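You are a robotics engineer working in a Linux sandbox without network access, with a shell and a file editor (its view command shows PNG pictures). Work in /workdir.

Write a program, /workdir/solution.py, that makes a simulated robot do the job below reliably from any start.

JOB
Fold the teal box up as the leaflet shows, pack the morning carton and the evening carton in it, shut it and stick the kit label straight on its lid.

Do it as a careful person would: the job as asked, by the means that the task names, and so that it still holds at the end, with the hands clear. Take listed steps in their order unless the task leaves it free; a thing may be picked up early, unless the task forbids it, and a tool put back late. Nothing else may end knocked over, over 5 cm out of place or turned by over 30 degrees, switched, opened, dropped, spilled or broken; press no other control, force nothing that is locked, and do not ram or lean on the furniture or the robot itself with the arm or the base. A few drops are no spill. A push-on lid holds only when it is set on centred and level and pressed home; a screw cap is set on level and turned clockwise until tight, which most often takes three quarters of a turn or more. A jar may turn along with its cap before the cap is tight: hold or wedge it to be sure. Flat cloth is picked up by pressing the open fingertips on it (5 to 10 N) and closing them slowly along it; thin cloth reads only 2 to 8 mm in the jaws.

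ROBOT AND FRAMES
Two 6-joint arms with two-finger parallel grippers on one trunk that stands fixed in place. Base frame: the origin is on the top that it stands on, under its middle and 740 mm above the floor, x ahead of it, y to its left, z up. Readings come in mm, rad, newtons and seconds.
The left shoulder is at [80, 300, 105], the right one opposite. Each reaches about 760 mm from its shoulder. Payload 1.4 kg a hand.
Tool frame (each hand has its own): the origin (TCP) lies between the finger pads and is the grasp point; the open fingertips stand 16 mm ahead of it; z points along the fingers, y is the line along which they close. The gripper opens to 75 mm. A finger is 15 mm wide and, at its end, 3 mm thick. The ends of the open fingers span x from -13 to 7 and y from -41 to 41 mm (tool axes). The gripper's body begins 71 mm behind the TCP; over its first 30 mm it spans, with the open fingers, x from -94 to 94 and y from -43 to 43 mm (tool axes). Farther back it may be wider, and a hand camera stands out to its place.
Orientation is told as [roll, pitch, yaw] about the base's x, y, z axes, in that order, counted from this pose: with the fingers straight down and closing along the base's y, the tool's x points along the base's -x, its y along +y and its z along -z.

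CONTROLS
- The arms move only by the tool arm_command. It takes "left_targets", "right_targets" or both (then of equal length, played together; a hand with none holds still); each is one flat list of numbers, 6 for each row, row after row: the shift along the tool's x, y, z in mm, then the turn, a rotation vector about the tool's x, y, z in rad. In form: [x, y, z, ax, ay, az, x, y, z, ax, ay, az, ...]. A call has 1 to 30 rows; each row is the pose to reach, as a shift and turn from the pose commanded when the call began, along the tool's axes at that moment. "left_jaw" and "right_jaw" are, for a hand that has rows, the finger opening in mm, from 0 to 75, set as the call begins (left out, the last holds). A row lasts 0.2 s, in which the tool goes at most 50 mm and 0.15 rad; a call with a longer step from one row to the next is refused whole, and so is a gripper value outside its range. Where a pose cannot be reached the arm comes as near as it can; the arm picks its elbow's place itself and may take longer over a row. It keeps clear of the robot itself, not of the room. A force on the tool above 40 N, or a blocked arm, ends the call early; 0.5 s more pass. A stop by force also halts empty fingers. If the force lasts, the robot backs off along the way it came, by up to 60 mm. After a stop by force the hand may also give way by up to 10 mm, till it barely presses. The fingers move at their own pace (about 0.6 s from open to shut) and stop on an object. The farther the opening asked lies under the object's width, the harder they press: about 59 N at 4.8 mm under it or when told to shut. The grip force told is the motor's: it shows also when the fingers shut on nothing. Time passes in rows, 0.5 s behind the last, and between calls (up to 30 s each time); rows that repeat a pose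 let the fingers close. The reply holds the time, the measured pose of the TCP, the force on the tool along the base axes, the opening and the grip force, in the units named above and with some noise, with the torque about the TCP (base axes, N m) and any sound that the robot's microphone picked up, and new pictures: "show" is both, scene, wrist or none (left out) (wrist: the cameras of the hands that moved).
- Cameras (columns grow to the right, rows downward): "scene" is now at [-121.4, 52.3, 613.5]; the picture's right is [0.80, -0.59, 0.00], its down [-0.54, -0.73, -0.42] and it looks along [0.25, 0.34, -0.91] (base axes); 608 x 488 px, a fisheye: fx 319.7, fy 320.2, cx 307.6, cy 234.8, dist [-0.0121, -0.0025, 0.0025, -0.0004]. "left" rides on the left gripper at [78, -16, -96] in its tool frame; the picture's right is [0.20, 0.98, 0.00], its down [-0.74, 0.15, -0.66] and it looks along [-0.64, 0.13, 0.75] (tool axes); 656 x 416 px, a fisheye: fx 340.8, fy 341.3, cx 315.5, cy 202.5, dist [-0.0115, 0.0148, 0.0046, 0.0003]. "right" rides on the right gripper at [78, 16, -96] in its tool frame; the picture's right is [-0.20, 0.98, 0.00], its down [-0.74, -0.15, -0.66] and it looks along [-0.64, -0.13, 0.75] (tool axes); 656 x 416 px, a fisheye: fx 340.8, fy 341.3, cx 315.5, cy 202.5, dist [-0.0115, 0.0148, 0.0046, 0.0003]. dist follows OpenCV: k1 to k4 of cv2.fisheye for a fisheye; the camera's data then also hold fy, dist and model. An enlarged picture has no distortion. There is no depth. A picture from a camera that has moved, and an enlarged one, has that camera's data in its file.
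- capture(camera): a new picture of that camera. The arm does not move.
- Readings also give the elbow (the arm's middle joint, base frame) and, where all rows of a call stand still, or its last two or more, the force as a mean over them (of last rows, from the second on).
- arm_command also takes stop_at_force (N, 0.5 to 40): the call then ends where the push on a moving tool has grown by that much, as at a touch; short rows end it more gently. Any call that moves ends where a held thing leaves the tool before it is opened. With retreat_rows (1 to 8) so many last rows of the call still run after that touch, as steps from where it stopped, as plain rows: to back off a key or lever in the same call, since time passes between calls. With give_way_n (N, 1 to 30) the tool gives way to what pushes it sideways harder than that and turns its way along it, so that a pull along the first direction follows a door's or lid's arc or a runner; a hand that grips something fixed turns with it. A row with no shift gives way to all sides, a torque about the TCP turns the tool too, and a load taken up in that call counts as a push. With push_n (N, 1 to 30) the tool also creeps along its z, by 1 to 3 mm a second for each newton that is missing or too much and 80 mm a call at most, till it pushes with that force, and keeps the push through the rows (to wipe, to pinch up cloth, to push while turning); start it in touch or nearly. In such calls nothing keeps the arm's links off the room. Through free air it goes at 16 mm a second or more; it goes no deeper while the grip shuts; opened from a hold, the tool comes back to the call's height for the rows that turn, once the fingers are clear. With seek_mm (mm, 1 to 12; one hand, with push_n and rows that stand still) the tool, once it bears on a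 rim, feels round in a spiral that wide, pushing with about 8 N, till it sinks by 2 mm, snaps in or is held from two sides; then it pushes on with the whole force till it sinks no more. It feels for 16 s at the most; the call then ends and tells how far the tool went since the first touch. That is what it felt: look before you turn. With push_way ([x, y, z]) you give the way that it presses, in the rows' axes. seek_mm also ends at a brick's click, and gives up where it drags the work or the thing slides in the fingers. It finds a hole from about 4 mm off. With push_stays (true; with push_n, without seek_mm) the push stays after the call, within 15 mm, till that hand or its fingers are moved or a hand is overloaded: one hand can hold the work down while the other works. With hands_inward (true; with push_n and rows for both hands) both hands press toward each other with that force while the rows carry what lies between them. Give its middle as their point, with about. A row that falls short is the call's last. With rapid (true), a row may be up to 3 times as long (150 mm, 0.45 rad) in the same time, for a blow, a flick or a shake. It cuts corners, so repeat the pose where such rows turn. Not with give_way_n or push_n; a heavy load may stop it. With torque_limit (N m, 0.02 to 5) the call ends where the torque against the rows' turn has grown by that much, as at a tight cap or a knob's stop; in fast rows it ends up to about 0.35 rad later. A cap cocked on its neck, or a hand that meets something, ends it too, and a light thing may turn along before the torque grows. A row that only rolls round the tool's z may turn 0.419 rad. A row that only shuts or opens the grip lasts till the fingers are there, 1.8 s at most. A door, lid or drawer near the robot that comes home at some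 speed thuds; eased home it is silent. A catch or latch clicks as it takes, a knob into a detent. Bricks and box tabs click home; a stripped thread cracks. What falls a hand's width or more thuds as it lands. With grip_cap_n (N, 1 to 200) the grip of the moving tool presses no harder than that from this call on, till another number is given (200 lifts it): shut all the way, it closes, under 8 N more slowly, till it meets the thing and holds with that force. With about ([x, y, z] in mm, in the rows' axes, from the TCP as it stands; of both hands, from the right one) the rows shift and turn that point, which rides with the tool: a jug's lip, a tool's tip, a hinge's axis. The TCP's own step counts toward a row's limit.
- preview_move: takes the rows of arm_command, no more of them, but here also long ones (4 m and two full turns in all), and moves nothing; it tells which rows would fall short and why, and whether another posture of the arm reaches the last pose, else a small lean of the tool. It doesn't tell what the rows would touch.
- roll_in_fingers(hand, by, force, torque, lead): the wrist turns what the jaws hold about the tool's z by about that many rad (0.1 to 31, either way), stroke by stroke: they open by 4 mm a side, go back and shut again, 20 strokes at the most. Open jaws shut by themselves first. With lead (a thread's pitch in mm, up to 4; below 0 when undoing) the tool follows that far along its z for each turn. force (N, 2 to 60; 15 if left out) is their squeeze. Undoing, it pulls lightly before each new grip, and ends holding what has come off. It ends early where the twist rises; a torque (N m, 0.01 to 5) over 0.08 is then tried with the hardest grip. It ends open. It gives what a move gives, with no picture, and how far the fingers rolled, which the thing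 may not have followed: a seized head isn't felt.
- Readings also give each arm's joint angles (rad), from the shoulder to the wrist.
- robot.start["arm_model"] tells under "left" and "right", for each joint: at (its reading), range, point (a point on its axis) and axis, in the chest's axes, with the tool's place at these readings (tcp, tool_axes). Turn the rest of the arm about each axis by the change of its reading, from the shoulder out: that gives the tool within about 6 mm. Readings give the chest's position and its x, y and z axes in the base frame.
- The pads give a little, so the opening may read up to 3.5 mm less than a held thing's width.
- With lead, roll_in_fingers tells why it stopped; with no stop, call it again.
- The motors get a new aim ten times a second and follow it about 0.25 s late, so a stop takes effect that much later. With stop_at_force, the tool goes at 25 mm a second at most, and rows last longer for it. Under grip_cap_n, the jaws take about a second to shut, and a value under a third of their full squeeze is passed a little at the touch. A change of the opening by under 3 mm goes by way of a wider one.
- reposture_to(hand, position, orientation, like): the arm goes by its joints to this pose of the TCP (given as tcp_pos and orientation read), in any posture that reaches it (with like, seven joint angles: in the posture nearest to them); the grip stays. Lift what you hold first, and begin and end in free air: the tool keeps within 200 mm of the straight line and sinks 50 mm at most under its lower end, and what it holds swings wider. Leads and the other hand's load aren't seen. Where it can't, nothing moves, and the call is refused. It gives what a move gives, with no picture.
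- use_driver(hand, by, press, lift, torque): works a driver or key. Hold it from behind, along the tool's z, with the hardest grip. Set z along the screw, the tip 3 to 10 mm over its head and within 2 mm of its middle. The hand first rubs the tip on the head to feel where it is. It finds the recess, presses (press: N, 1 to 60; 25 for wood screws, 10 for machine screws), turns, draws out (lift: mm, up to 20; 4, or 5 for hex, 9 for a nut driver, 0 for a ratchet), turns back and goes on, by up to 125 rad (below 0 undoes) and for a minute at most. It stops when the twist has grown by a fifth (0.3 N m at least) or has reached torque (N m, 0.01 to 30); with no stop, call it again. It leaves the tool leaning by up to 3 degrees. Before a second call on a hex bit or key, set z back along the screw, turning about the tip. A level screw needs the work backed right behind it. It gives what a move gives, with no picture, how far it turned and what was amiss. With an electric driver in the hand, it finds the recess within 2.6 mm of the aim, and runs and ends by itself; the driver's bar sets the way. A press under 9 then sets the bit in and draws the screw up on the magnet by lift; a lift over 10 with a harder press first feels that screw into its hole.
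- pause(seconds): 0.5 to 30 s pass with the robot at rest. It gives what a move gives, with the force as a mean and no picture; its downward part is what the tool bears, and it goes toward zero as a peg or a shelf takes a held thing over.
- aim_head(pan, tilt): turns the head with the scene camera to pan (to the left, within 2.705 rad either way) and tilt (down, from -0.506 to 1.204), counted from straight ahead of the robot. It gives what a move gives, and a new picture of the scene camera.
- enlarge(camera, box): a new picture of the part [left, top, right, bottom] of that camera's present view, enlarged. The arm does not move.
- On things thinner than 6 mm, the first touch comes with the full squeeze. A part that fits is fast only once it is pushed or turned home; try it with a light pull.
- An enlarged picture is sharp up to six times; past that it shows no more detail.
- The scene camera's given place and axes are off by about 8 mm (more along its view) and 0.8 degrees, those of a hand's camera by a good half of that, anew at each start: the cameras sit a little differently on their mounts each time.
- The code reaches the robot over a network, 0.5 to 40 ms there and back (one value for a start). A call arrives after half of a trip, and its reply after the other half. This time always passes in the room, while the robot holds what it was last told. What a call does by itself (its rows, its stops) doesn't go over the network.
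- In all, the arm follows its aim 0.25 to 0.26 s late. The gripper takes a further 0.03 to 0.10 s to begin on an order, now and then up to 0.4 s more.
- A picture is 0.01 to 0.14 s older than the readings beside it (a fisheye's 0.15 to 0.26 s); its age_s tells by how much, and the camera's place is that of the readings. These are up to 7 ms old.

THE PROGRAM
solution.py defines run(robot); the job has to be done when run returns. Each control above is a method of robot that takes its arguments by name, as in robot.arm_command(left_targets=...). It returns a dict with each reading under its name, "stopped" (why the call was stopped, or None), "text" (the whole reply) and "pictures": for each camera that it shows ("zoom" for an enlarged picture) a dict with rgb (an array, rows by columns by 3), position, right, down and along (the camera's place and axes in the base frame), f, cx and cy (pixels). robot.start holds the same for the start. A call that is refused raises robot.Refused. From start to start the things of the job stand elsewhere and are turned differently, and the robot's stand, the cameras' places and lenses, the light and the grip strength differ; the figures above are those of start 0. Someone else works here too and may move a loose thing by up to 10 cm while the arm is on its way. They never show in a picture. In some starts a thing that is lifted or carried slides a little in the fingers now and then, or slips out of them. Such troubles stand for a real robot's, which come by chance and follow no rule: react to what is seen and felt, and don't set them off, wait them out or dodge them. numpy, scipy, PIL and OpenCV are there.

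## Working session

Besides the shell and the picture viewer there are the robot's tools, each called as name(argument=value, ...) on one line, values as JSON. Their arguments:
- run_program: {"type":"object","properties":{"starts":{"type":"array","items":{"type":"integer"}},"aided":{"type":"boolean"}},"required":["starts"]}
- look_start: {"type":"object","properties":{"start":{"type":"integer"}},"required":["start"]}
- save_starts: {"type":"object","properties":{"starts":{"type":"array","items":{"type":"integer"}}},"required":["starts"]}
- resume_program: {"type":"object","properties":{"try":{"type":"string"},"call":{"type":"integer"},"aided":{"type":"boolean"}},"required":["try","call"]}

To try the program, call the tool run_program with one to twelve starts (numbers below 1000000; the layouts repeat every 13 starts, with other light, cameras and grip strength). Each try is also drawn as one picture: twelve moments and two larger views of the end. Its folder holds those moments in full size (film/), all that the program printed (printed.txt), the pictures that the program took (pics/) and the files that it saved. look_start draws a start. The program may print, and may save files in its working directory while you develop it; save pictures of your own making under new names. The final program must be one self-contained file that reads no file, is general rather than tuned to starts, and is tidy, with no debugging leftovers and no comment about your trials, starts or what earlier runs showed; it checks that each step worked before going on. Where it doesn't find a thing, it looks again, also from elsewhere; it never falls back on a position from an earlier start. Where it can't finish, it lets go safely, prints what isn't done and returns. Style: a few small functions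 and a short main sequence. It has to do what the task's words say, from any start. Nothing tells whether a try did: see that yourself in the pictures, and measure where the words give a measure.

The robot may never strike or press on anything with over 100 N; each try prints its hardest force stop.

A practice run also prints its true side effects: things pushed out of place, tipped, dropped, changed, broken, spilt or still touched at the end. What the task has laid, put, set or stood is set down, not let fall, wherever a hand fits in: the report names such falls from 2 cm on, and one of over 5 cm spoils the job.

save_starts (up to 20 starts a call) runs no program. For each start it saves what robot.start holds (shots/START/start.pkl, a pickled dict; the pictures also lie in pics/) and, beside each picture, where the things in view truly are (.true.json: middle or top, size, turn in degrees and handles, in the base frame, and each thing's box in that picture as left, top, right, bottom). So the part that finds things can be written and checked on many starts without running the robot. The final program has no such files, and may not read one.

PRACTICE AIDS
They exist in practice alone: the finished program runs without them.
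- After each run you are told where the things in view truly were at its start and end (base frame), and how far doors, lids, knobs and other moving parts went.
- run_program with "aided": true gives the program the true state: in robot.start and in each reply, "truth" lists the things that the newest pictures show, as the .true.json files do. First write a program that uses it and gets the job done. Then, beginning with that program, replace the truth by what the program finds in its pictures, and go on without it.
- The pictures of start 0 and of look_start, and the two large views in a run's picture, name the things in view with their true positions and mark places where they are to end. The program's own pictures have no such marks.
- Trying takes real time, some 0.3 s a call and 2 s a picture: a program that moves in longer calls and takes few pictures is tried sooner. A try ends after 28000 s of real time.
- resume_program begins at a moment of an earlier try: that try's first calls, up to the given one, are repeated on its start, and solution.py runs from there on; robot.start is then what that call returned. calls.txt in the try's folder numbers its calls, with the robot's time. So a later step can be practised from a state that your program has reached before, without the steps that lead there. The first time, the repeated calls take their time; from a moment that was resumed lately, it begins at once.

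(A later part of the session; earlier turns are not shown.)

```bash
cd /workdir/dev; cat side.py main.py; cat ed.py; cat use.sh fk.sh sum.sh
```

```text
from fold import *

# ---- The double side walls ----


def side_panels(hand):
    return [f"{hand} {panel}" for panel in ("outer", "top", "inner")]


def behind_side(arm, angle, force=0, shifted=0):
    where = (88.2, -26, 1.5) + 104 * ray(X, Z, angle) + shifted
    return arm.at(where, (np.interp(angle, [20, 90], [42, 10]), angle / 3.5, (angle - 96) / 4), TIP, force * ray(X, Z, angle + 90))


def raise_side(arm):
    """The other hand lifts the box, so that this one gets under the flat side wall and can bend it up."""
    holder, held = arm.other, on_side if arm.rig.folds.get(arm.other.hand + " inner") else on_front
    take_hold(holder, held)
    arm.travel(behind_side(arm, 10, shifted=38 * X + 50 * Z), jaw=1)
    holder.move(held(holder), held(holder, 72), held(holder, 72, lifted=55), step=12)
    arm.move(behind_side(arm, 10, shifted=38 * X), behind_side(arm, 10), step=14)
    arm.rig.play({arm: arm.way([behind_side(arm, 20, 0.7)], 9), holder: holder.way([held(holder, 72), held(holder, 72, 6)], 9)})
    arm.rig.note("down", arm, holder)  # dev
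    arm.move(*[behind_side(arm, angle, 0.9) for angle in range(30, 91, 10)])
    holder.move(held(holder, force=8), rest=15)
    arm.rig.note("up", arm)  # dev
    arm.rig.folds[arm.hand + " outer"] = 48
    arm.leave(*[behind_side(arm, angle) for angle in range(80, 35, -10)], behind_side(arm, 40, shifted=30 * X + 30 * Z))


def wedge_ears(arm, landing):
    """Drags the back wall upright by its ear and bears on both ears with the fingers' flat, which keeps both walls up.

    The farther from the wall the fingers land on the ear, in degrees, the less they raise it.
    """
    def at(angle, push=(0, 0, 0), shifted=0):
        return arm.at((86, 38.5, 1.5) + 58 * ray(Y, Z, angle) + shifted, (62, 30, 0), (-5, -5.3, -2), push)

    start = arm.rig.folds["back"] + landing
    arm.travel(at(start, shifted=30 * Z), jaw=1)
    arm.move(at(start, shifted=7 * Z), at(start), at(start, -4 * Z), step=6)
    arm.rig.note("landed", arm)  # dev
    arm.move(*[at(angle, (0, 0.02 * (100 - angle), -5)) for angle in np.linspace(start, 131, 8)], at(131, -13 * Z), rest=1)
    arm.rig.note("wedged", arm)  # dev
    arm.will_leave((at(131, shifted=10 * Z), 1), (at(131, shifted=(45, -15, 28)), 1), springs={"back": 75})
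    arm.rig.folds["back"] = 87


def prop_walls(arm):
    """Props the front and the back wall with the other hand. Too low, their ears block the side's top; too high, they do themselves."""
    rig, landing = arm.rig, 37
    take_hold(arm, on_front)
    arm.move(on_front(arm, 89, 8))
    for _ in range(4):
        wedge_ears(arm.other, landing)
        locate(rig)
        if abs(miss := rig.folds["back"] - 87) < 3:
            rig.folds["front"], arm.other.springs["front"] = 87, 60
            arm.will_leave((on_front(arm, 89), 0), (on_front(arm, 89, above=50), 30))
            return arm.release()
        landing = np.clip(landing + 0.8 * miss, 29, 44)
        arm.other.release()
        locate(rig)
    raise Trouble("the back wall does not stand upright")


def astride(arm, depth, lean, jaw, push=(-1.5, 0, 0), angle=90):
    """The outer fingertip against the outer wall, so far below its top."""
    where = (89.7, -8, 1.5) + (59 - depth) * ray(X, Z, angle)
    return arm.at(where, (lean, 28, 0), (0.5, -jaw / 2, 16), push)


def roll_over(arm):
    """Pushes the outer wall upright and the inner one over its top, and ends with the fingers astride them."""
    def rolling(angle, jaw=0):
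        way = ray(X, Z, angle + 90)
        return arm.at((88, -8, 60.6) + 46 * ray(X, Z, angle) - 4 * way, (12, 28, 0), (0.5, jaw / 2, 16), 1.4 * way - 0.3 * X)

    arm.clicked = False
    outer, top, inner = (arm.rig.folds.get(name, 0) for name in side_panels(arm.hand))
    if top + inner < 45:
        arm.travel(behind_side(arm, 30, shifted=35 * X + 30 * Z), jaw=1)
        arm.move(*[behind_side(arm, angle, 0.7) for angle in np.linspace(30, 90, 8)])
        arm.move(*[rolling(angle) for angle in range(95, 150, 6)])
        arm.move(rolling(155, 20), rolling(160, 45), *[rolling(angle, 60) for angle in range(165, 190, 4)], jaw=60)
    elif outer < 75:
        arm.travel(astride(arm, -45, 45, OPEN, 0 * X, 32), jaw=OPEN)
        arm.move(*[astride(arm, 13, np.interp(angle, [45, 90], [45, 12]), OPEN, -0.5 * X, angle) for angle in range(30, 91, 10)])
    else:
        arm.travel(astride(arm, -30, 12, 30, 0 * X), jaw=60)
        arm.move(astride(arm, 13, 12, 30, 0 * X), step=12)
    arm.move(astride(arm, 13, 12, 46), astride(arm, 15, 12, 46), astride(arm, 18, 12, 46), jaw=46, rest=2)
    arm.rig.call("pause", seconds=9)
    arm.rig.note("rolled", arm)  # dev


def seat_tab(arm):
    """Squeezes the two walls lightly and strokes down them, which sinks the tab into its slot, then presses it home."""
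    def stroke(depth, force=0):
        return arm.at((85, -28 + 0.53 * max(depth, 38), 60.6 - depth), (0, 28, 0), TIP, (0, 0.3 * force, -force))

    def on_top(height, force=0):
        return arm.at((80.5, -5, height), (66, 25, 0), (-4, -4.3, 2), (0.1 * force, 0, -force))

    rig = arm.rig
    rig.folds.update(dict.fromkeys(side_panels(arm.hand), 90))
    arm.will_leave((stroke(-22), 30))
    arm.move(astride(arm, 26, 4, 46), astride(arm, 38, -3, 46, (-1, 0, -4)), step=8)
    for _ in range(2):
        arm.move(astride(arm, 38, -3, 36, (-0.5, 0, -2)), jaw=36)
        arm.move(*[astride(arm, 38, -2, jaw, -2 * Z) for jaw in (28, 20, 12)], *[stroke(38, force) for force in (2, 3, 5)],
                 *[stroke(depth, 7) for depth in range(41, 53, 2)], stroke(51, 4), jaw=8.9, cap=25)
        rig.note("stroked", arm)  # dev
        if arm.clicked:
            break
    arm.travel(on_top(85), jaw=1)
    arm.move(on_top(70), on_top(63, 2), on_top(62, 14), step=5, rest=4)
    rig.note("pressed", arm)  # dev
    arm.leave(on_top(63), on_top(85))
    rig.check(arm.clicked, f"the {arm.hand} tab did not click into its slot")


def close_first_side(arm):
    """The front and the back wall have to be held up until the side is clamped."""
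    prop_walls(arm)
    arm.park()
    locate(arm.rig)
    roll_over(arm)
    seat_tab(arm)
    arm.other.springs = {}
    grip_side(arm)


def close_second_side(arm):
    take_hold(arm.other, on_side)
    roll_over(arm)
    seat_tab(arm)
from label import *

# ---- The job ----

# A picture that shows something unforeseen may also leave the reckoning without an answer.
MISHAPS = (Trouble, ValueError, IndexError, cv2.error)


def list_holds(rig):
    """The ways to hold the box, as arm and grip, each with a function that tells how good places of the box are for it."""
    return {(arm, grip): judge(rig, hand, lambda stand_in: take_hold(stand_in, grip)) for hand, arm in rig.arms.items()
            for grip in [on_front] + [on_side] * int(rig.folds.get(hand + " outer", 0) > 80)}


def slide(arm, grip, goal):
    take_hold(arm, grip)
    end, arm.rig.box = goal @ inverse(arm.rig.box) @ arm.goal, goal
    arm.move(shift(z=2) @ arm.goal, shift(z=2) @ end, (end, -8 * Z), step=12)
    arm.rig.note(f"slid {place_of(goal) * [1, 1, 57.3]}", arm)  # dev
    locate(arm.rig)


def move_box(rig, holds, goal, worker):
    """Slides the box to a goal, by preference not with the working hand; if need be the grip is changed on the way."""
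    def liking(first, last):
        room = min(holds[first](rig.box), holds[last](goal), 6)
        return room + 3 * (first == last) + (first[0].grip is first[1]) + (last[0].hand != worker) + (last[1] is on_side) / 2

    first, last = max(itertools.product(holds, holds), key=lambda pair: liking(*pair))
    if first != last:
        slide(*first, best_place(rig, all_of(holds[first], holds[last]), goal)[1])
    slide(*last, goal)


def perform(rig, step, hands, panels, *demands):
    """Takes a step with the hand that has most room for it, if need be with the box at a better place."""
    merits = {hand: all_of(judge(rig, hand, step), *demands) for hand in hands}
    score, hand = best((merit(rig.box), hand) for hand, merit in merits.items())
    rig.note(f">> {step.__name__} {hand} {score:.0f}")  # dev
    if score < 8 and rig.folds.get("front", 0) > 30 > rig.folds.get("lid", 0):
        holds = list_holds(rig)
        better, goal, other = best((*best_place(rig, all_of(merit, any_of(*holds.values())), rig.box), hand) for hand, merit in merits.items())
        rig.note(f"better {other} {better:.0f} {place_of(goal) * [1, 1, 57.3]}")  # dev
        if better > score + 3:
            hand = other
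            move_box(rig, holds, goal, hand)
    rig.mishaps.append(((step, hand), rig.box))
    step(rig.arms[hand])
    rig.mishaps.pop()
    for arm in (rig.arms[hand], rig.arms[hand].other):
        if not arm.grip:
            arm.park()
    locate(rig, panels)
    rig.save(rig.stage)  # dev


def fold(rig, panel, least, step):
    """Folds a panel unless it stands at an angle already, and once more if it springs back too far."""
    for slack in (0, 4):
        if rig.folds.get(panel, 0) < least - slack:
            perform(rig, step, [hand for hand in SIDE if hand in panel] or SIDE, [panel])
    rig.check(rig.folds[panel] > least - 12, f"the {panel} panel springs back")


def get_bearings(rig):
    survey(rig)
    calibrate(rig)
    survey(rig)
    locate(rig)


def fold_walls(rig):
    """Before a standing leaflet there is no room to tip the box until its lid is raised."""
    if not rig.folds.get("back"):
        lay_out(rig, [lift_lid, bend_back] + ([] if rig.walls else [bend_front, grip_front]))
        rig.save(rig.stage)  # dev
    fold(rig, "back", 8, lift_lid)
    fold(rig, "back", 35, bend_back)
    if rig.folds.get("front", 0) < 30 and not rig.folds.get("base"):
        lay_out(rig, [bend_front, grip_front])
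    fold(rig, "front", 35, bend_front)
    fold(rig, "back", 68, raise_back)


def first_hand(rig):
    """The hand on whose side the box had better be closed first."""
    def worst(hand, other):
        return min(best_place(rig, judge(rig, *task), rig.box)[0]
                   for task in ((hand, raise_side), (hand, close_first_side), (other, close_second_side)))

    return max(itertools.permutations(SIDE), key=lambda hands: worst(*hands))


def ears(hand):
    return [hand + " front ear", hand + " back ear"]


def fold_ears(rig, hand):
    for ear, step in zip(ears(hand), (fold_front_ear, fold_back_ear)):
        fold(rig, ear, 78, step)


def fold_side(rig, hand, close):
    if rig.folds.get(hand + " outer", 0) < 30:
        fold_ears(rig, hand)
        fold(rig, hand + " outer", 36, raise_side)
    if not rig.arms[hand].clicked or rig.folds[hand + " outer"] < 75:
        perform(rig, close, [hand], [hand + " outer"])
    rig.check(rig.folds[hand + " outer"] > 75, f"the {hand} side springs open")
    rig.folds.update(dict.fromkeys(side_panels(hand) + ears(hand), 90))


def pack_carton(rig, name, height):
    rig.park()
    if name in rig.things or not is_packed(rig, name, height):
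        pack(rig, name, height)
        rig.park()
        rig.check(is_packed(rig, name, height), f"the {name} carton is not in the box")


def shut_box(rig):
    if 28 < rig.folds.get("lid", 0) < 60:
        perform(rig, fold_tuck, SIDE, ["lid", "tuck"])
    if rig.folds.get("lid", 0) < 60:
        for hand in SIDE:
            fold(rig, hand + " wing", 86, fold_wing)
        fold(rig, "tuck", 45, fold_tuck)
    perform(rig, shut_lid, SIDE, ["lid"], suits_label(rig))
    rig.check(rig.folds["back"] + rig.folds["lid"] > 174, "the lid springs open")


def stick_label(rig):
    arm, spot, camera = take_label(rig)
    locate(rig)
    target = lay_label(arm, spot, camera)
    smooth_label(arm)
    rig.park()
    find_label(rig, target)


def let_go(rig):
    """Gets both hands clear, whatever has just stopped them."""
    for _ in range(4):
        try:
            for arm in rig.arms.values():
                arm.load = []
            return rig.park()
        except Trouble:
            rig.note(f"while letting go: {__import__('sys').exc_info()[1]}")  # dev
            continue


def persist(rig, stage, *arguments, panels=(), tries=4):
    """Does a stage of the job; after a mishap it lets go, looks at the box and at these panels and takes the stage up again."""
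    if rig.skip(stage, arguments): return  # dev
    for tried in range(tries):
        try:
            if tried and rig.borders is not None:
                locate(rig, panels)
            return stage(rig, *arguments)
        except MISHAPS:
            rig.failed()  # dev
            let_go(rig)
            if tried == tries - 1:
                raise


def fold_up(rig):
    persist(rig, get_bearings)
    persist(rig, fold_walls, panels=["base", "back", "front"], tries=8)
    first, second = first_hand(rig)
    first, second = rig.__dict__.setdefault("order", (first, second))  # dev
    persist(rig, fold_ears, second, panels=ears(second))
    for hand, close in ((first, close_first_side), (second, close_second_side)):
        persist(rig, fold_side, hand, close, panels=side_panels(hand) + ears(hand), tries=6)


def run(robot):
    rig, undone = Rig(robot), ["folding the box up", "packing the cartons", "shutting the box", "sticking the label on"]
    try:
        fold_up(rig)
        del undone[0]
        persist(rig, pack_carton, "morning", CARD)
        persist(rig, pack_carton, "evening", CARD + TOPS["morning"])
        del undone[0]
        persist(rig, shut_box, panels=["lid", "tuck", "left wing", "right wing"])
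        del undone[0]
        persist(rig, stick_label)
    except MISHAPS as mishap:
        print(f"Stopped: {mishap}. Not done: {', '.join(undone)}.")
def sub(f,a,b):
    s=open(f).read(); assert s.count(a)==1,(f,a[:60],s.count(a)); open(f,'w').write(s.replace(a,b))
def fun(f,name,new):
    """replaces a top-level function"""
    import re
    s=open(f).read(); m=re.search(rf'^def {name}\(.*?(?=^\S|\Z)(?<=\n)',s,re.S|re.M); assert m,(f,name)
    end=m.end()==len(s)
    open(f,'w').write((s[:m.start()]+(new.strip('\n')+'\n\n\n' if new.strip() else '')+s[m.end():]).rstrip('\n')+'\n')
#!/bin/sh
# use.sh UPTO MOST_TROUBLES REAL_LIMIT: builds, points solution.py at the lab and gathers the saved stages
cd /workdir/dev; python3 build.py
printf 'import sys; sys.path.insert(0,"/workdir/dev")\nimport %s as m\ndef run(robot): m.run(robot,"%s",%s,%s)\n' ${MOD:-lab} "$1" ${2:-2} ${3:-9e9} > /workdir/solution.py
for f in /workdir/runs/0[6-9]*/*.save /workdir/runs/[1-9]*/*.save; do [ -f $f ] && cp -u $f /workdir/dev/saves/$(echo $f | sed 's/.*start\([0-9]*\)[^/]*\/\(.*\).save/\1_\2.pkl/'); done; true
#!/bin/sh
cd /workdir/dev; python3 build.py; export OMP_NUM_THREADS=1
python3 fake.py $1 $3 > /tmp/a.txt 2>&1 & python3 fake.py $2 $3 > /tmp/b.txt 2>&1; wait; cat /tmp/a.txt /tmp/b.txt | cut -c1-170
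for n in $(echo $1,$2 | tr , ' '); do echo -n "$n: "; grep -E '>>|better|goal|grasp|tight|presser' /tmp/fake_start$n/out.txt | awk '{if($2==">>"){if(p!="")printf "%s; ",p; n=$3; p=($5<6)?n" "$4" "$5:""} else if($2=="better"){p=($4<6)?n" "$3" "$4:""} else if($2=="tight") printf "tight%s@%s; ",$4,$1; else if($3<8||($2=="grasp"&&NF>5&&($3<42||$4<3))) printf "%s %s %s; ",$2,$3,$4} END{print p}'; done
#!/bin/sh
# sum.sh RUN: one line per step
for d in /workdir/runs/$1_*; do echo "-- $(basename $d)"; awk '/>>/{printf "%s %s%s ",$3,substr($4,1,1),$5} /better/{printf "->%s%s ",substr($3,1,1),$4} / pushed /{printf "p "} /located/{l=$0; sub(/.*\) /,"",l); sub(/ +$/,"",l)} /^===/{if(l!="")printf "%s ",l; l=""; printf "@%s; ",$3} /TROUBLE|^G |Error|END|poor|tight|letting/{printf "\n%s\n",substr($0,1,170)} END{print ""}' $d/out.txt | grep -v '^$'; done
```

```bash
cd /workdir/dev; cat find.py lay.py; grep -n "def colours" -A22 see.py; cat j_.py; cat k_.py | head -40
```

```text
from rig import *

# ---- Finding things ----

LANES = np.arange(-400, 401, 10.0)
TOPS = {"blank": CARD, "morning": 17, "evening": 17, "label": 75}


def screens(rig):
    """Balls round all of the robot that may stand before the head's camera."""
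    return np.vstack([arm.balls(joints(arm.hand, arm.pose)) for arm in rig.arms.values()] + [BODY[BODY[:, 2] > 0]]) + [0, 0, 0, 7]


def look_about(rig, pan=0.0):
    rig.scene = View(rig.call("aim_head", pan=pan, tilt=1.1)["pictures"]["scene"], rig.scene_error, screens(rig))
    return rig.scene


def look_at(rig, points, border=15):
    """An enlarged picture of the points from the head's camera."""
    uv, size = rig.scene.pixels(points), np.array(rig.scene.red.shape[::-1])
    half = min(np.ptp(uv, axis=0).max() / 2 + border, size[1] / 2 - 1)
    middle = np.clip((uv.min(0) + uv.max(0)) / 2, half, size - half - 1)
    part = np.r_[middle - half, middle + half].astype(int).tolist()
    return View(rig.robot.enlarge(camera="scene", box=part)["pictures"]["zoom"], rig.scene_error, screens(rig))


def recognise(view, name, guess, span, turns=range(0, 360, 10)):
    """The pose of a thing's top face in the plane of a guess and within a span of it, or None."""
    cell = 7 if name == "blank" else 3
    score, T = match(view, name, match(view, name, guess, span, turns, cell)[1], 2 * cell, range(-7, 8), cell / 3)
    steps, drawn = np.arange(-270.0, 270), np.full((540, 540), 255, np.uint8)
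    for colour, corners in PATTERNS[name]:
        cv2.fillConvexPoly(drawn, np.int32(corners) + 270, colour)
    seen = view.plan(view.colours, T, steps, steps)
    shown = min(seen[drawn == colour, colour].mean() for colour in dict(PATTERNS[name]))
    view.score = score + round(shown, 1) * 100  # dev
    return T if score > 0.35 and shown > 0.5 else None


def search(rig, names):
    """Looks for things with the head, to all sides and with the arms in other postures if need be."""
    found = {}
    for pan, lean in itertools.product((0.0, -0.8, 0.8), (0, 0.45, -0.35)):
        for arm in rig.arms.values():
            arm.park(PARKED + lean * np.array([1, 1, -1, 0, 0, 0]))
        look_about(rig, pan)
        for name in [name for name in names if name not in found]:
            span, cell, border = (350, 7, 150) if name == "blank" else (700, 4, 55)
            rough = match(rig.scene, name, shift(150, 0, TOPS[name]), span, range(0, 360, 10), cell)[1]
            if (T := recognise(view := look_at(rig, [rough[:3, 3]], border), name, rough, 45)) is not None:
                found[name] = T
            rig.note(f"search {name} {view.score:.2f} {place_of(rough if T is None else T) * [1, 1, 57.3]}")  # dev
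        if len(found) == len(names):
            break
    rig.park()
    if pan or lean:
        look_about(rig)
    rig.check(len(found) == len(names), f"not to be seen: {', '.join(set(names) - set(found))}")
    return found


def find_borders(rig):
    """Finds, lane by lane, how far the dark table lies free ahead: up to its edge or to the foot of the standing leaflet."""
    xs, view = np.arange(200, 620, 4.0), rig.scene
    points = np.stack(np.meshgrid(xs, LANES, [0]), -1)[:, :, 0]
    view.screens = np.vstack([view.screens, [(x, y, height * 0.7, radius + 25) for x, y, radius, height, _ in rig.obstacles()]])
    grey = view.plan(view.green, SAME, xs, LANES)
    hidden = view.screened(points) | (grey == 0) | (panel_at(carry(inverse(rig.box), points)) < 255)
    rise = np.log(grey[:, 4:] + 1) - np.log(grey[:, :-4] + 1)
    steps = median_filter(rise * ~maximum_filter(hidden, (3, 9))[:, 2:-2], (3, 1)) > 0.2
    border = np.where(steps.any(1), steps.argmax(1) + 3, len(xs) - 1)
    seen = (hidden & (xs > 290) & (xs < xs[border, None])).sum(1) < 3
    seen[border.argmin()] |= not seen.any()
    rig.borders = median_filter(np.minimum(xs[border], np.interp(LANES, LANES[seen], median_filter(xs[border[seen]], 7))), 5)
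    # Where the table is deep, what cuts the view of it short is something that stands on it.
    if np.percentile(rig.borders, 80) > 450:
        rig.walls = [(x + 135, y, 140, 265, 0.45) for x, y in zip(rig.borders[::4], LANES[::4]) if x < 480]
    rig.note(f"borders {rig.borders[::4].astype(int)} walls {len(rig.walls)}")  # dev


def survey(rig):
    """Finds the flat blank, the cartons, the label and the free part of the table."""
    rig.things, rig.walls = search(rig, TOPS), []
    rig.box = shift(z=-CARD) @ rig.things.pop("blank")
    find_borders(rig)


def locate(rig, panels=()):
    """Finds the box anew, with the angles of its loose walls and of some more panels."""
    if rig.scene is None:
        return
    panels = dict.fromkeys([wall for wall, fast in (("back", 180), ("front", 82)) if 0 < rig.folds.get(wall, 0) < fast] + list(panels))
    ranges = {name: (-70, 0) if name == "base" else (0, 110) for name in panels}
    box, folds, share = fit_box(look_at(rig, rig.card()), rig.box, rig.folds, ranges)
    if share < 0.6 and not any(arm.trail for arm in rig.arms.values()):
        rig.note(f"poor fit {share:.2f}")  # dev
        rig.park()
        agreement, steps = overlap(look_about(rig), rig.box), np.arange(-140, 141, 20)
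        places = rig.box @ place(*grid(steps, steps, np.arange(-0.9, 1, 0.15)))
        rig.box = rough_fit(rig.scene, best((agreement(B, rig.folds), B) for B in places)[1], rig.folds, {})[0]
        box, folds, share = fit_box(look_at(rig, rig.card(), 25), rig.box, rig.folds, ranges)
    rig.fitted = box, folds, share, panels  # dev
    rig.note("located", box=True)  # dev
    rig.check(share > 0.4, "the box does not look as it should")
    rig.box = box
    rig.folds.update({name: folds[name] if abs(folds[name]) > 7 else 0 for name in panels})
from plan import *

# ---- The flat blank: learning the arms' errors from it, and laying it out ----

# The middle and the mean radius of its friction on the table.
BALANCE, SPREAD = np.array([0.0, 50.0, 0.0]), 125.0
# Spots on the right half of its edge where a fingertip may push it, with the way inward.
EDGES = [(20, -110.3, 0, 1), (70, -110.3, 0, 1), (131, -78, -1, 0), (185, -47, 0, 1), (210.5, -28, -1, 0), (210.5, 28, -1, 0),
         (185, 47, 0, -1), (131, 78, -1, 0), (127, 170, -1, 0), (105, 194, -0.33, -0.94), (73, 230, -1, 0), (30, 262, 0, -1)]


def viewpoints(arm, count):
    """Widely differing poses above the middle of the table, from each of which the hand's camera sees much of the blank."""
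    rig = arm.rig
    rim, middle = carry(rig.box, RIM_POINT[::3]), [215, 0.5 * rig.box[1, 3] + 60 * SIDE[arm.hand], 0]

    def draw(roll):
        p = middle + rig.chance.uniform([-110, -130, 35], [110, 130, 110])
        away = unit((p - [60, 300 * SIDE[arm.hand], 0]) * [1, 1, 0])
        lean = rig.chance.uniform(-0.1, 0.9) * away + rig.chance.uniform(-0.5, 0.5) * np.cross(away, Z)
        return aim(p, lean - Z, -away) @ turn("z", roll + rig.chance.uniform(-0.3, 0.3))

    for roll in np.linspace(-1.5, 1.5, count):
        poses = np.array([draw(roll) for _ in range(300)])
        poses = poses[arm.room(poses) > 28][:12]
        cameras = (poses @ mount(arm.hand))[:, None]
        rays = unit(carry(inverse(cameras), rim))
        seen = (rays[..., 2] > 0.6) & (np.abs(rays[..., 1] + 0.15) < 0.4)
        yield from poses[np.argsort((seen * unit(cameras[..., :3, 3] - rim)[..., 2]).sum(1))[-1:]]


def calibrate(rig):
    """Learns the errors of both arms and of the head's camera, and the blank's exact place, from their views of it."""
    sights, tips, before = {}, {}, rig.box
    for hand, arm in rig.arms.items():
        looks = []
        for T in viewpoints(arm, 11):
            arm.travel(T, jaw=OPEN)
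            looks.append((arm.look(), arm.q))
        arm.park()
        sights[hand] = [(q, *sight) for view, q in looks if (sight := sight_blank(view, rig.box))]
        rig.note(f"sights {len(sights[hand])} of {len(looks)}")  # dev
        rig.check(len(sights[hand]) > 5, f"the {hand} hand's camera hardly sees the box")
        tips[hand] = looks[0][0], sight_fingertips([view for view, _ in looks], mount(hand))
    locate(rig)
    rig.check(length(place_of(inverse(before) @ rig.box)) < 12, "the box was moved while the hands looked at it")
    errors, blank, rest = fit_errors(sights, tips, rig.box)
    sight = sight_blank(view := look_at(rig, rig.card()), rig.box)
    rig.note(f"calibrated {rest:.2f}")  # dev
    rig.check(sight and rest < 4, "the cameras' views of the box do not agree")
    rig.box, rig.scene_error = blank, rig.scene_error @ inverse(view.pose) @ blank @ sight[0]
    for hand, arm in rig.arms.items():
        arm.errors = errors[hand]


def list_pushes(edges):
    """The ways to push the blank: the spot on its edge, the direction and how the blank then moves, step by step."""
    pushes = []
    for (x, y, dx, dy), s, slant in itertools.product(edges, (1, -1), (-0.3, 0, 0.3)):
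        spot, way = np.array([s * x, y, 0.0]), carry(turn("z", slant), [s * dx, dy, 0])
        spin = np.cross(spot - BALANCE, way) / (SPREAD**2 + np.sum((spot - BALANCE) ** 2))
        step = shift(*spot + 8 * way) @ turn("z", 8 * spin[2]) @ shift(*-spot)
        pushes.append((spot, way, [np.linalg.matrix_power(step, n) for n in range(26)]))
    return [np.array(column) for column in zip(*pushes)]


def pushing_pose(arm, spot, way, places):
    """The room for it and the pose in the blank's frame with which trailing fingertips can follow it through the places."""
    across = np.cross(way, Z)
    poses = np.array([aim(spot, lean * across - trail * way - Z, camera) for trail in (0.15, 0.4)
                      for lean in (-0.6, -0.3, 0, 0.3, 0.6) for camera in (across, -across, way)])
    poses = poses @ shift(np.where(poses[:, 2, 0] > 0, 5, -5.8), 0, -16.3)
    ends = np.array([places[0] @ shift(*-20 * way), places[-1]])
    return best(zip(arm.room(np.vstack([ends, shift(z=40) @ ends, places[::4]])[:, None] @ poses).min(0), poses))


def plan_push(rig, goal):
    """The push that brings the blank nearest to the goal: its spot's number, arm, pose and direction, and the places passed."""
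    spots, ways, steps = list_pushes([edge for edge in EDGES if edge[1] < 51 or not rig.folds.get("back")])
    places = rig.box @ steps
    off = length(carry(places, BALANCE) - carry(goal, BALANCE))
    rearmost = carry(places[..., None, :, :], RIM_POINT[RIM_CORNER])[..., 0].min(-1)
    risk = 7 * np.sqrt(crowding(places, folded(rig.folds)[::5], rig.obstacles()))
    risk += 4 * np.maximum(overhang(rig, places, [BALANCE]) + 30, 0) + 5 * np.maximum(-110 - rearmost, 0)
    cost = np.hypot(0.8 * off, 150 * place_of(inverse(goal) @ places)[..., 2]) + 0.3 * off
    cost += risk + 2 * np.maximum.accumulate(risk, 1) + [[150 * ill_luck(rig, i // 3, rig.box)] for i in range(len(spots))]
    for i, n in zip(*np.unravel_index(np.argsort(cost[:, 1:], None), (len(spots), 25))):
        for arm in sorted(rig.arms.values(), key=lambda arm: arm.side * carry(rig.box, spots[i])[1]):
            room, T = pushing_pose(arm, spots[i], ways[i], places[i, :n + 2])
            if room > 10:
                return int(i) // 3, arm, T, ways[i], places[i, :n + 2]
    raise Trouble("the flat box lies out of reach")


def push_blank(arm, T, way, places):
    rig, poses = arm.rig, np.vstack([[places[0] @ shift(*-16 * way)], places @ shift(*-2 * way)]) @ T
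    pushes = np.vstack([0 * Z, 0 * Z, 1.2 * places[1:, :3, :3] @ way]) - 0.6 * Z
    # Beyond the table's edge the card droops, so the fingertips go lower there.
    poses = shift(z=-np.clip(0.4 * (overhang(rig, poses, [TIP]) - 15), 0, 10)) @ poses
    arm.travel(shift(z=40) @ poses[0], jaw=1)
    arm.will_leave()
    arm.move(shift(z=8) @ poses[0], *zip(poses, pushes), step=9)
    rig.note(f"pushed {len(places)} {place_of(places[-1]) * [1, 1, 57.3]}", arm)  # dev
    arm.leave(shift(z=12) @ places[-1] @ shift(*-6 * way) @ T, shift(z=40) @ places[-1] @ T)
    rig.box = places[-1]
    arm.park()
    locate(rig)


def lay_out(rig, steps):
    """Pushes the blank to a place that suits the steps, with its lid pointing away from the robot."""
    merit = all_of(*(any_of(*(judge(rig, hand, step, 35) for hand in SIDE)) for step in steps))
    start = rig.box if rig.box[0, 1] > 0.6 else place(np.median(rig.borders) - 110, rig.box[1, 3] / 2, -np.pi / 2)
    _, goal = best_place(rig, lambda places: merit(places) - 30 * (1 - places[..., 0, 1]), start)
    for pushes in range(16):
        rig.note(f"goal {place_of(goal) * [1, 1, 57.3]} {merit(goal):.0f} now {merit(rig.box):.0f}")  # dev
        if merit(rig.box) > merit(goal) - 6 - pushes:
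            return
        number, arm, T, way, places = plan_push(rig, goal)
        rig.mishaps.append((number, rig.box))
        push_blank(arm, T, way, places)
        start, end, now = carry(np.array([places[0], places[-1], rig.box]) @ T, TIP)
        if length(now - start) > 0.3 * length(end - start):
            rig.mishaps.pop()
    raise Trouble("the flat box could not be brought between the arms")
33:    def colours(self):
34-        """How surely each pixel is teal, yellow, purple and white."""
35-        r, g, b = self.red, self.green, self.blue
36-        top, low = np.maximum(np.maximum(r, g), b) + 15, np.minimum(np.minimum(r, g), b)
37-        tints = [self.teal / top / 0.5, (np.minimum(r, g) - b) / top / 0.7, np.minimum(2.5 * (r - g), b - g) / top / 0.3]
38-        tints = np.clip(3 * np.dstack(tints) - 1, 0, 1)
39-        return np.dstack([tints, np.clip(3 * low / np.percentile(low, 99.7) - 1.2, 0, 1) * (1 - tints.max(2))]).astype(np.float32)
40-
41-    def pixels(self, points, pose=None):
42-        d = carry(inverse(self.pose if pose is None else pose), points)
43-        if self.lens.get("model") == "fisheye":
44-            aside = np.maximum(length(d[..., :2]), 1e-9)
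45-            angle = np.arctan2(aside, d[..., 2])
46-            scale = angle * np.polyval([*self.lens["dist"][::-1], 1], angle**2) / aside
47-        else:
48-            scale = 1 / np.maximum(d[..., 2], 1e-6)
49-        focus = [self.lens["f"], self.lens.get("fy", self.lens["f"])]
50-        return d[..., :2] * scale[..., None] * focus + [self.lens["cx"], self.lens["cy"]]
51-
52-    def plan(self, image, plane, xs, ys):
53-        """The image as it lies in the xy plane of a frame, rows along ys."""
54-        uv = self.pixels(carry(plane, np.stack(np.meshgrid(xs, ys, [0]), -1)[:, :, 0])).astype(np.float32)
55-        return cv2.remap(image, uv[..., 0], uv[..., 1], cv2.INTER_LINEAR)
import sys
from lab import *
from geo import *
import pickle
class R: start=pickle.load(open('/workdir/shots/10/start.pkl','rb'))
rig=Rig(R);rig.box=place(250,0,-np.pi/2);arm=rig.arms['right'];D=Dist()
def hand(T,w=0,h='right'): return arm_pieces(h,joints(h,T),w)
def ear(B,angle,stance,r=34,h=34,off=8,sh=0):
    leaning=hinged((0,51.5,1.5),'x',B-90);way=ray(X,-Y,angle+90)
    return arm.at(carry(leaning,(85,51.5,h)+r*ray(X,-Y,angle)-off*way)+sh,stance)[0]
def near(T,F,skip=(),w=0):
    o=D.near(hand(T,w),[p for p in box_pieces(rig.box,F) if p[0] not in skip],40);return o[0] if o else (40,'','')
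if __name__=='__main__':
  for name,f in dict(now=lambda a:(42,np.interp(a,[10,90],[0,30]),np.interp(a,[70,130],[0,80])),old=lambda a:(42,30,np.interp(a,[70,130],[0,80])),
      a=lambda a:(55,np.interp(a,[0,40],[15,30]),np.interp(a,[70,130],[0,80])),b=lambda a:(50,np.interp(a,[0,60],[15,38]),np.interp(a,[80,130],[0,80])),
      c=lambda a:(np.interp(a,[80,130],[52,42]),np.interp(a,[0,60,90,130],[15,40,40,30]),np.interp(a,[80,140],[0,80]))).items():
    print(name)
    for B in (70,80):
        F={'back':B,'front':90,'right front ear':88}
        print('  ',B,' '.join('%d:%.0f%s'%(a,(o:=near(ear(B,a,f(a)),{**F,'back':B+5*(a>20)},['right back ear']))[0],o[2][-4:]) for a in range(0,160,15)))
from j_ import *
I=np.interp
V=dict(now=lambda a:(42,I(a,[10,90],[0,30]),I(a,[70,130],[0,80])),old=lambda a:(42,30,I(a,[70,130],[0,80])),
 c=lambda a:(I(a,[80,130],[52,42]),I(a,[0,60,90,130],[15,40,40,30]),I(a,[80,140],[0,80])),
 d=lambda a:(I(a,[90,140],[54,42]),I(a,[0,50],[15,33]),I(a,[80,135],[0,80])),
 e=lambda a:(I(a,[90,140],[52,42]),I(a,[0,50],[15,33]),I(a,[60,135],[-20,80])),
 f=lambda a:(I(a,[90,140],[52,42]),I(a,[0,50],[15,33]),I(a,[50,110],[0,80])),
 g=lambda a:(I(a,[90,140],[60,42]),I(a,[0,50],[15,30]),I(a,[90,140],[0,80])))
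for name,f in V.items():
    print(name)
    for dB in (0,5):
        o=[]
        for a in range(0,160,15):
            B=I(a,[0,20,70,130],[76,88,86,74]);F={'back':B+dB,'front':90,'right front ear':88}
            n=near(ear(B,a,f(a)),F,['right back ear']);o.append('%d:%.0f%s'%(a,n[0],n[2][-4:]))
        print('  ',dB,*o)
    T=np.array([inverse(rig.box)@ear(85,a,f(a)) for a in range(-15,160,15)])
    print('   room',[[int(arm.room(place(x,y,-np.pi/2)@T).min()) for y in (-60,0,60,120)] for x in (200,230,260)])
```

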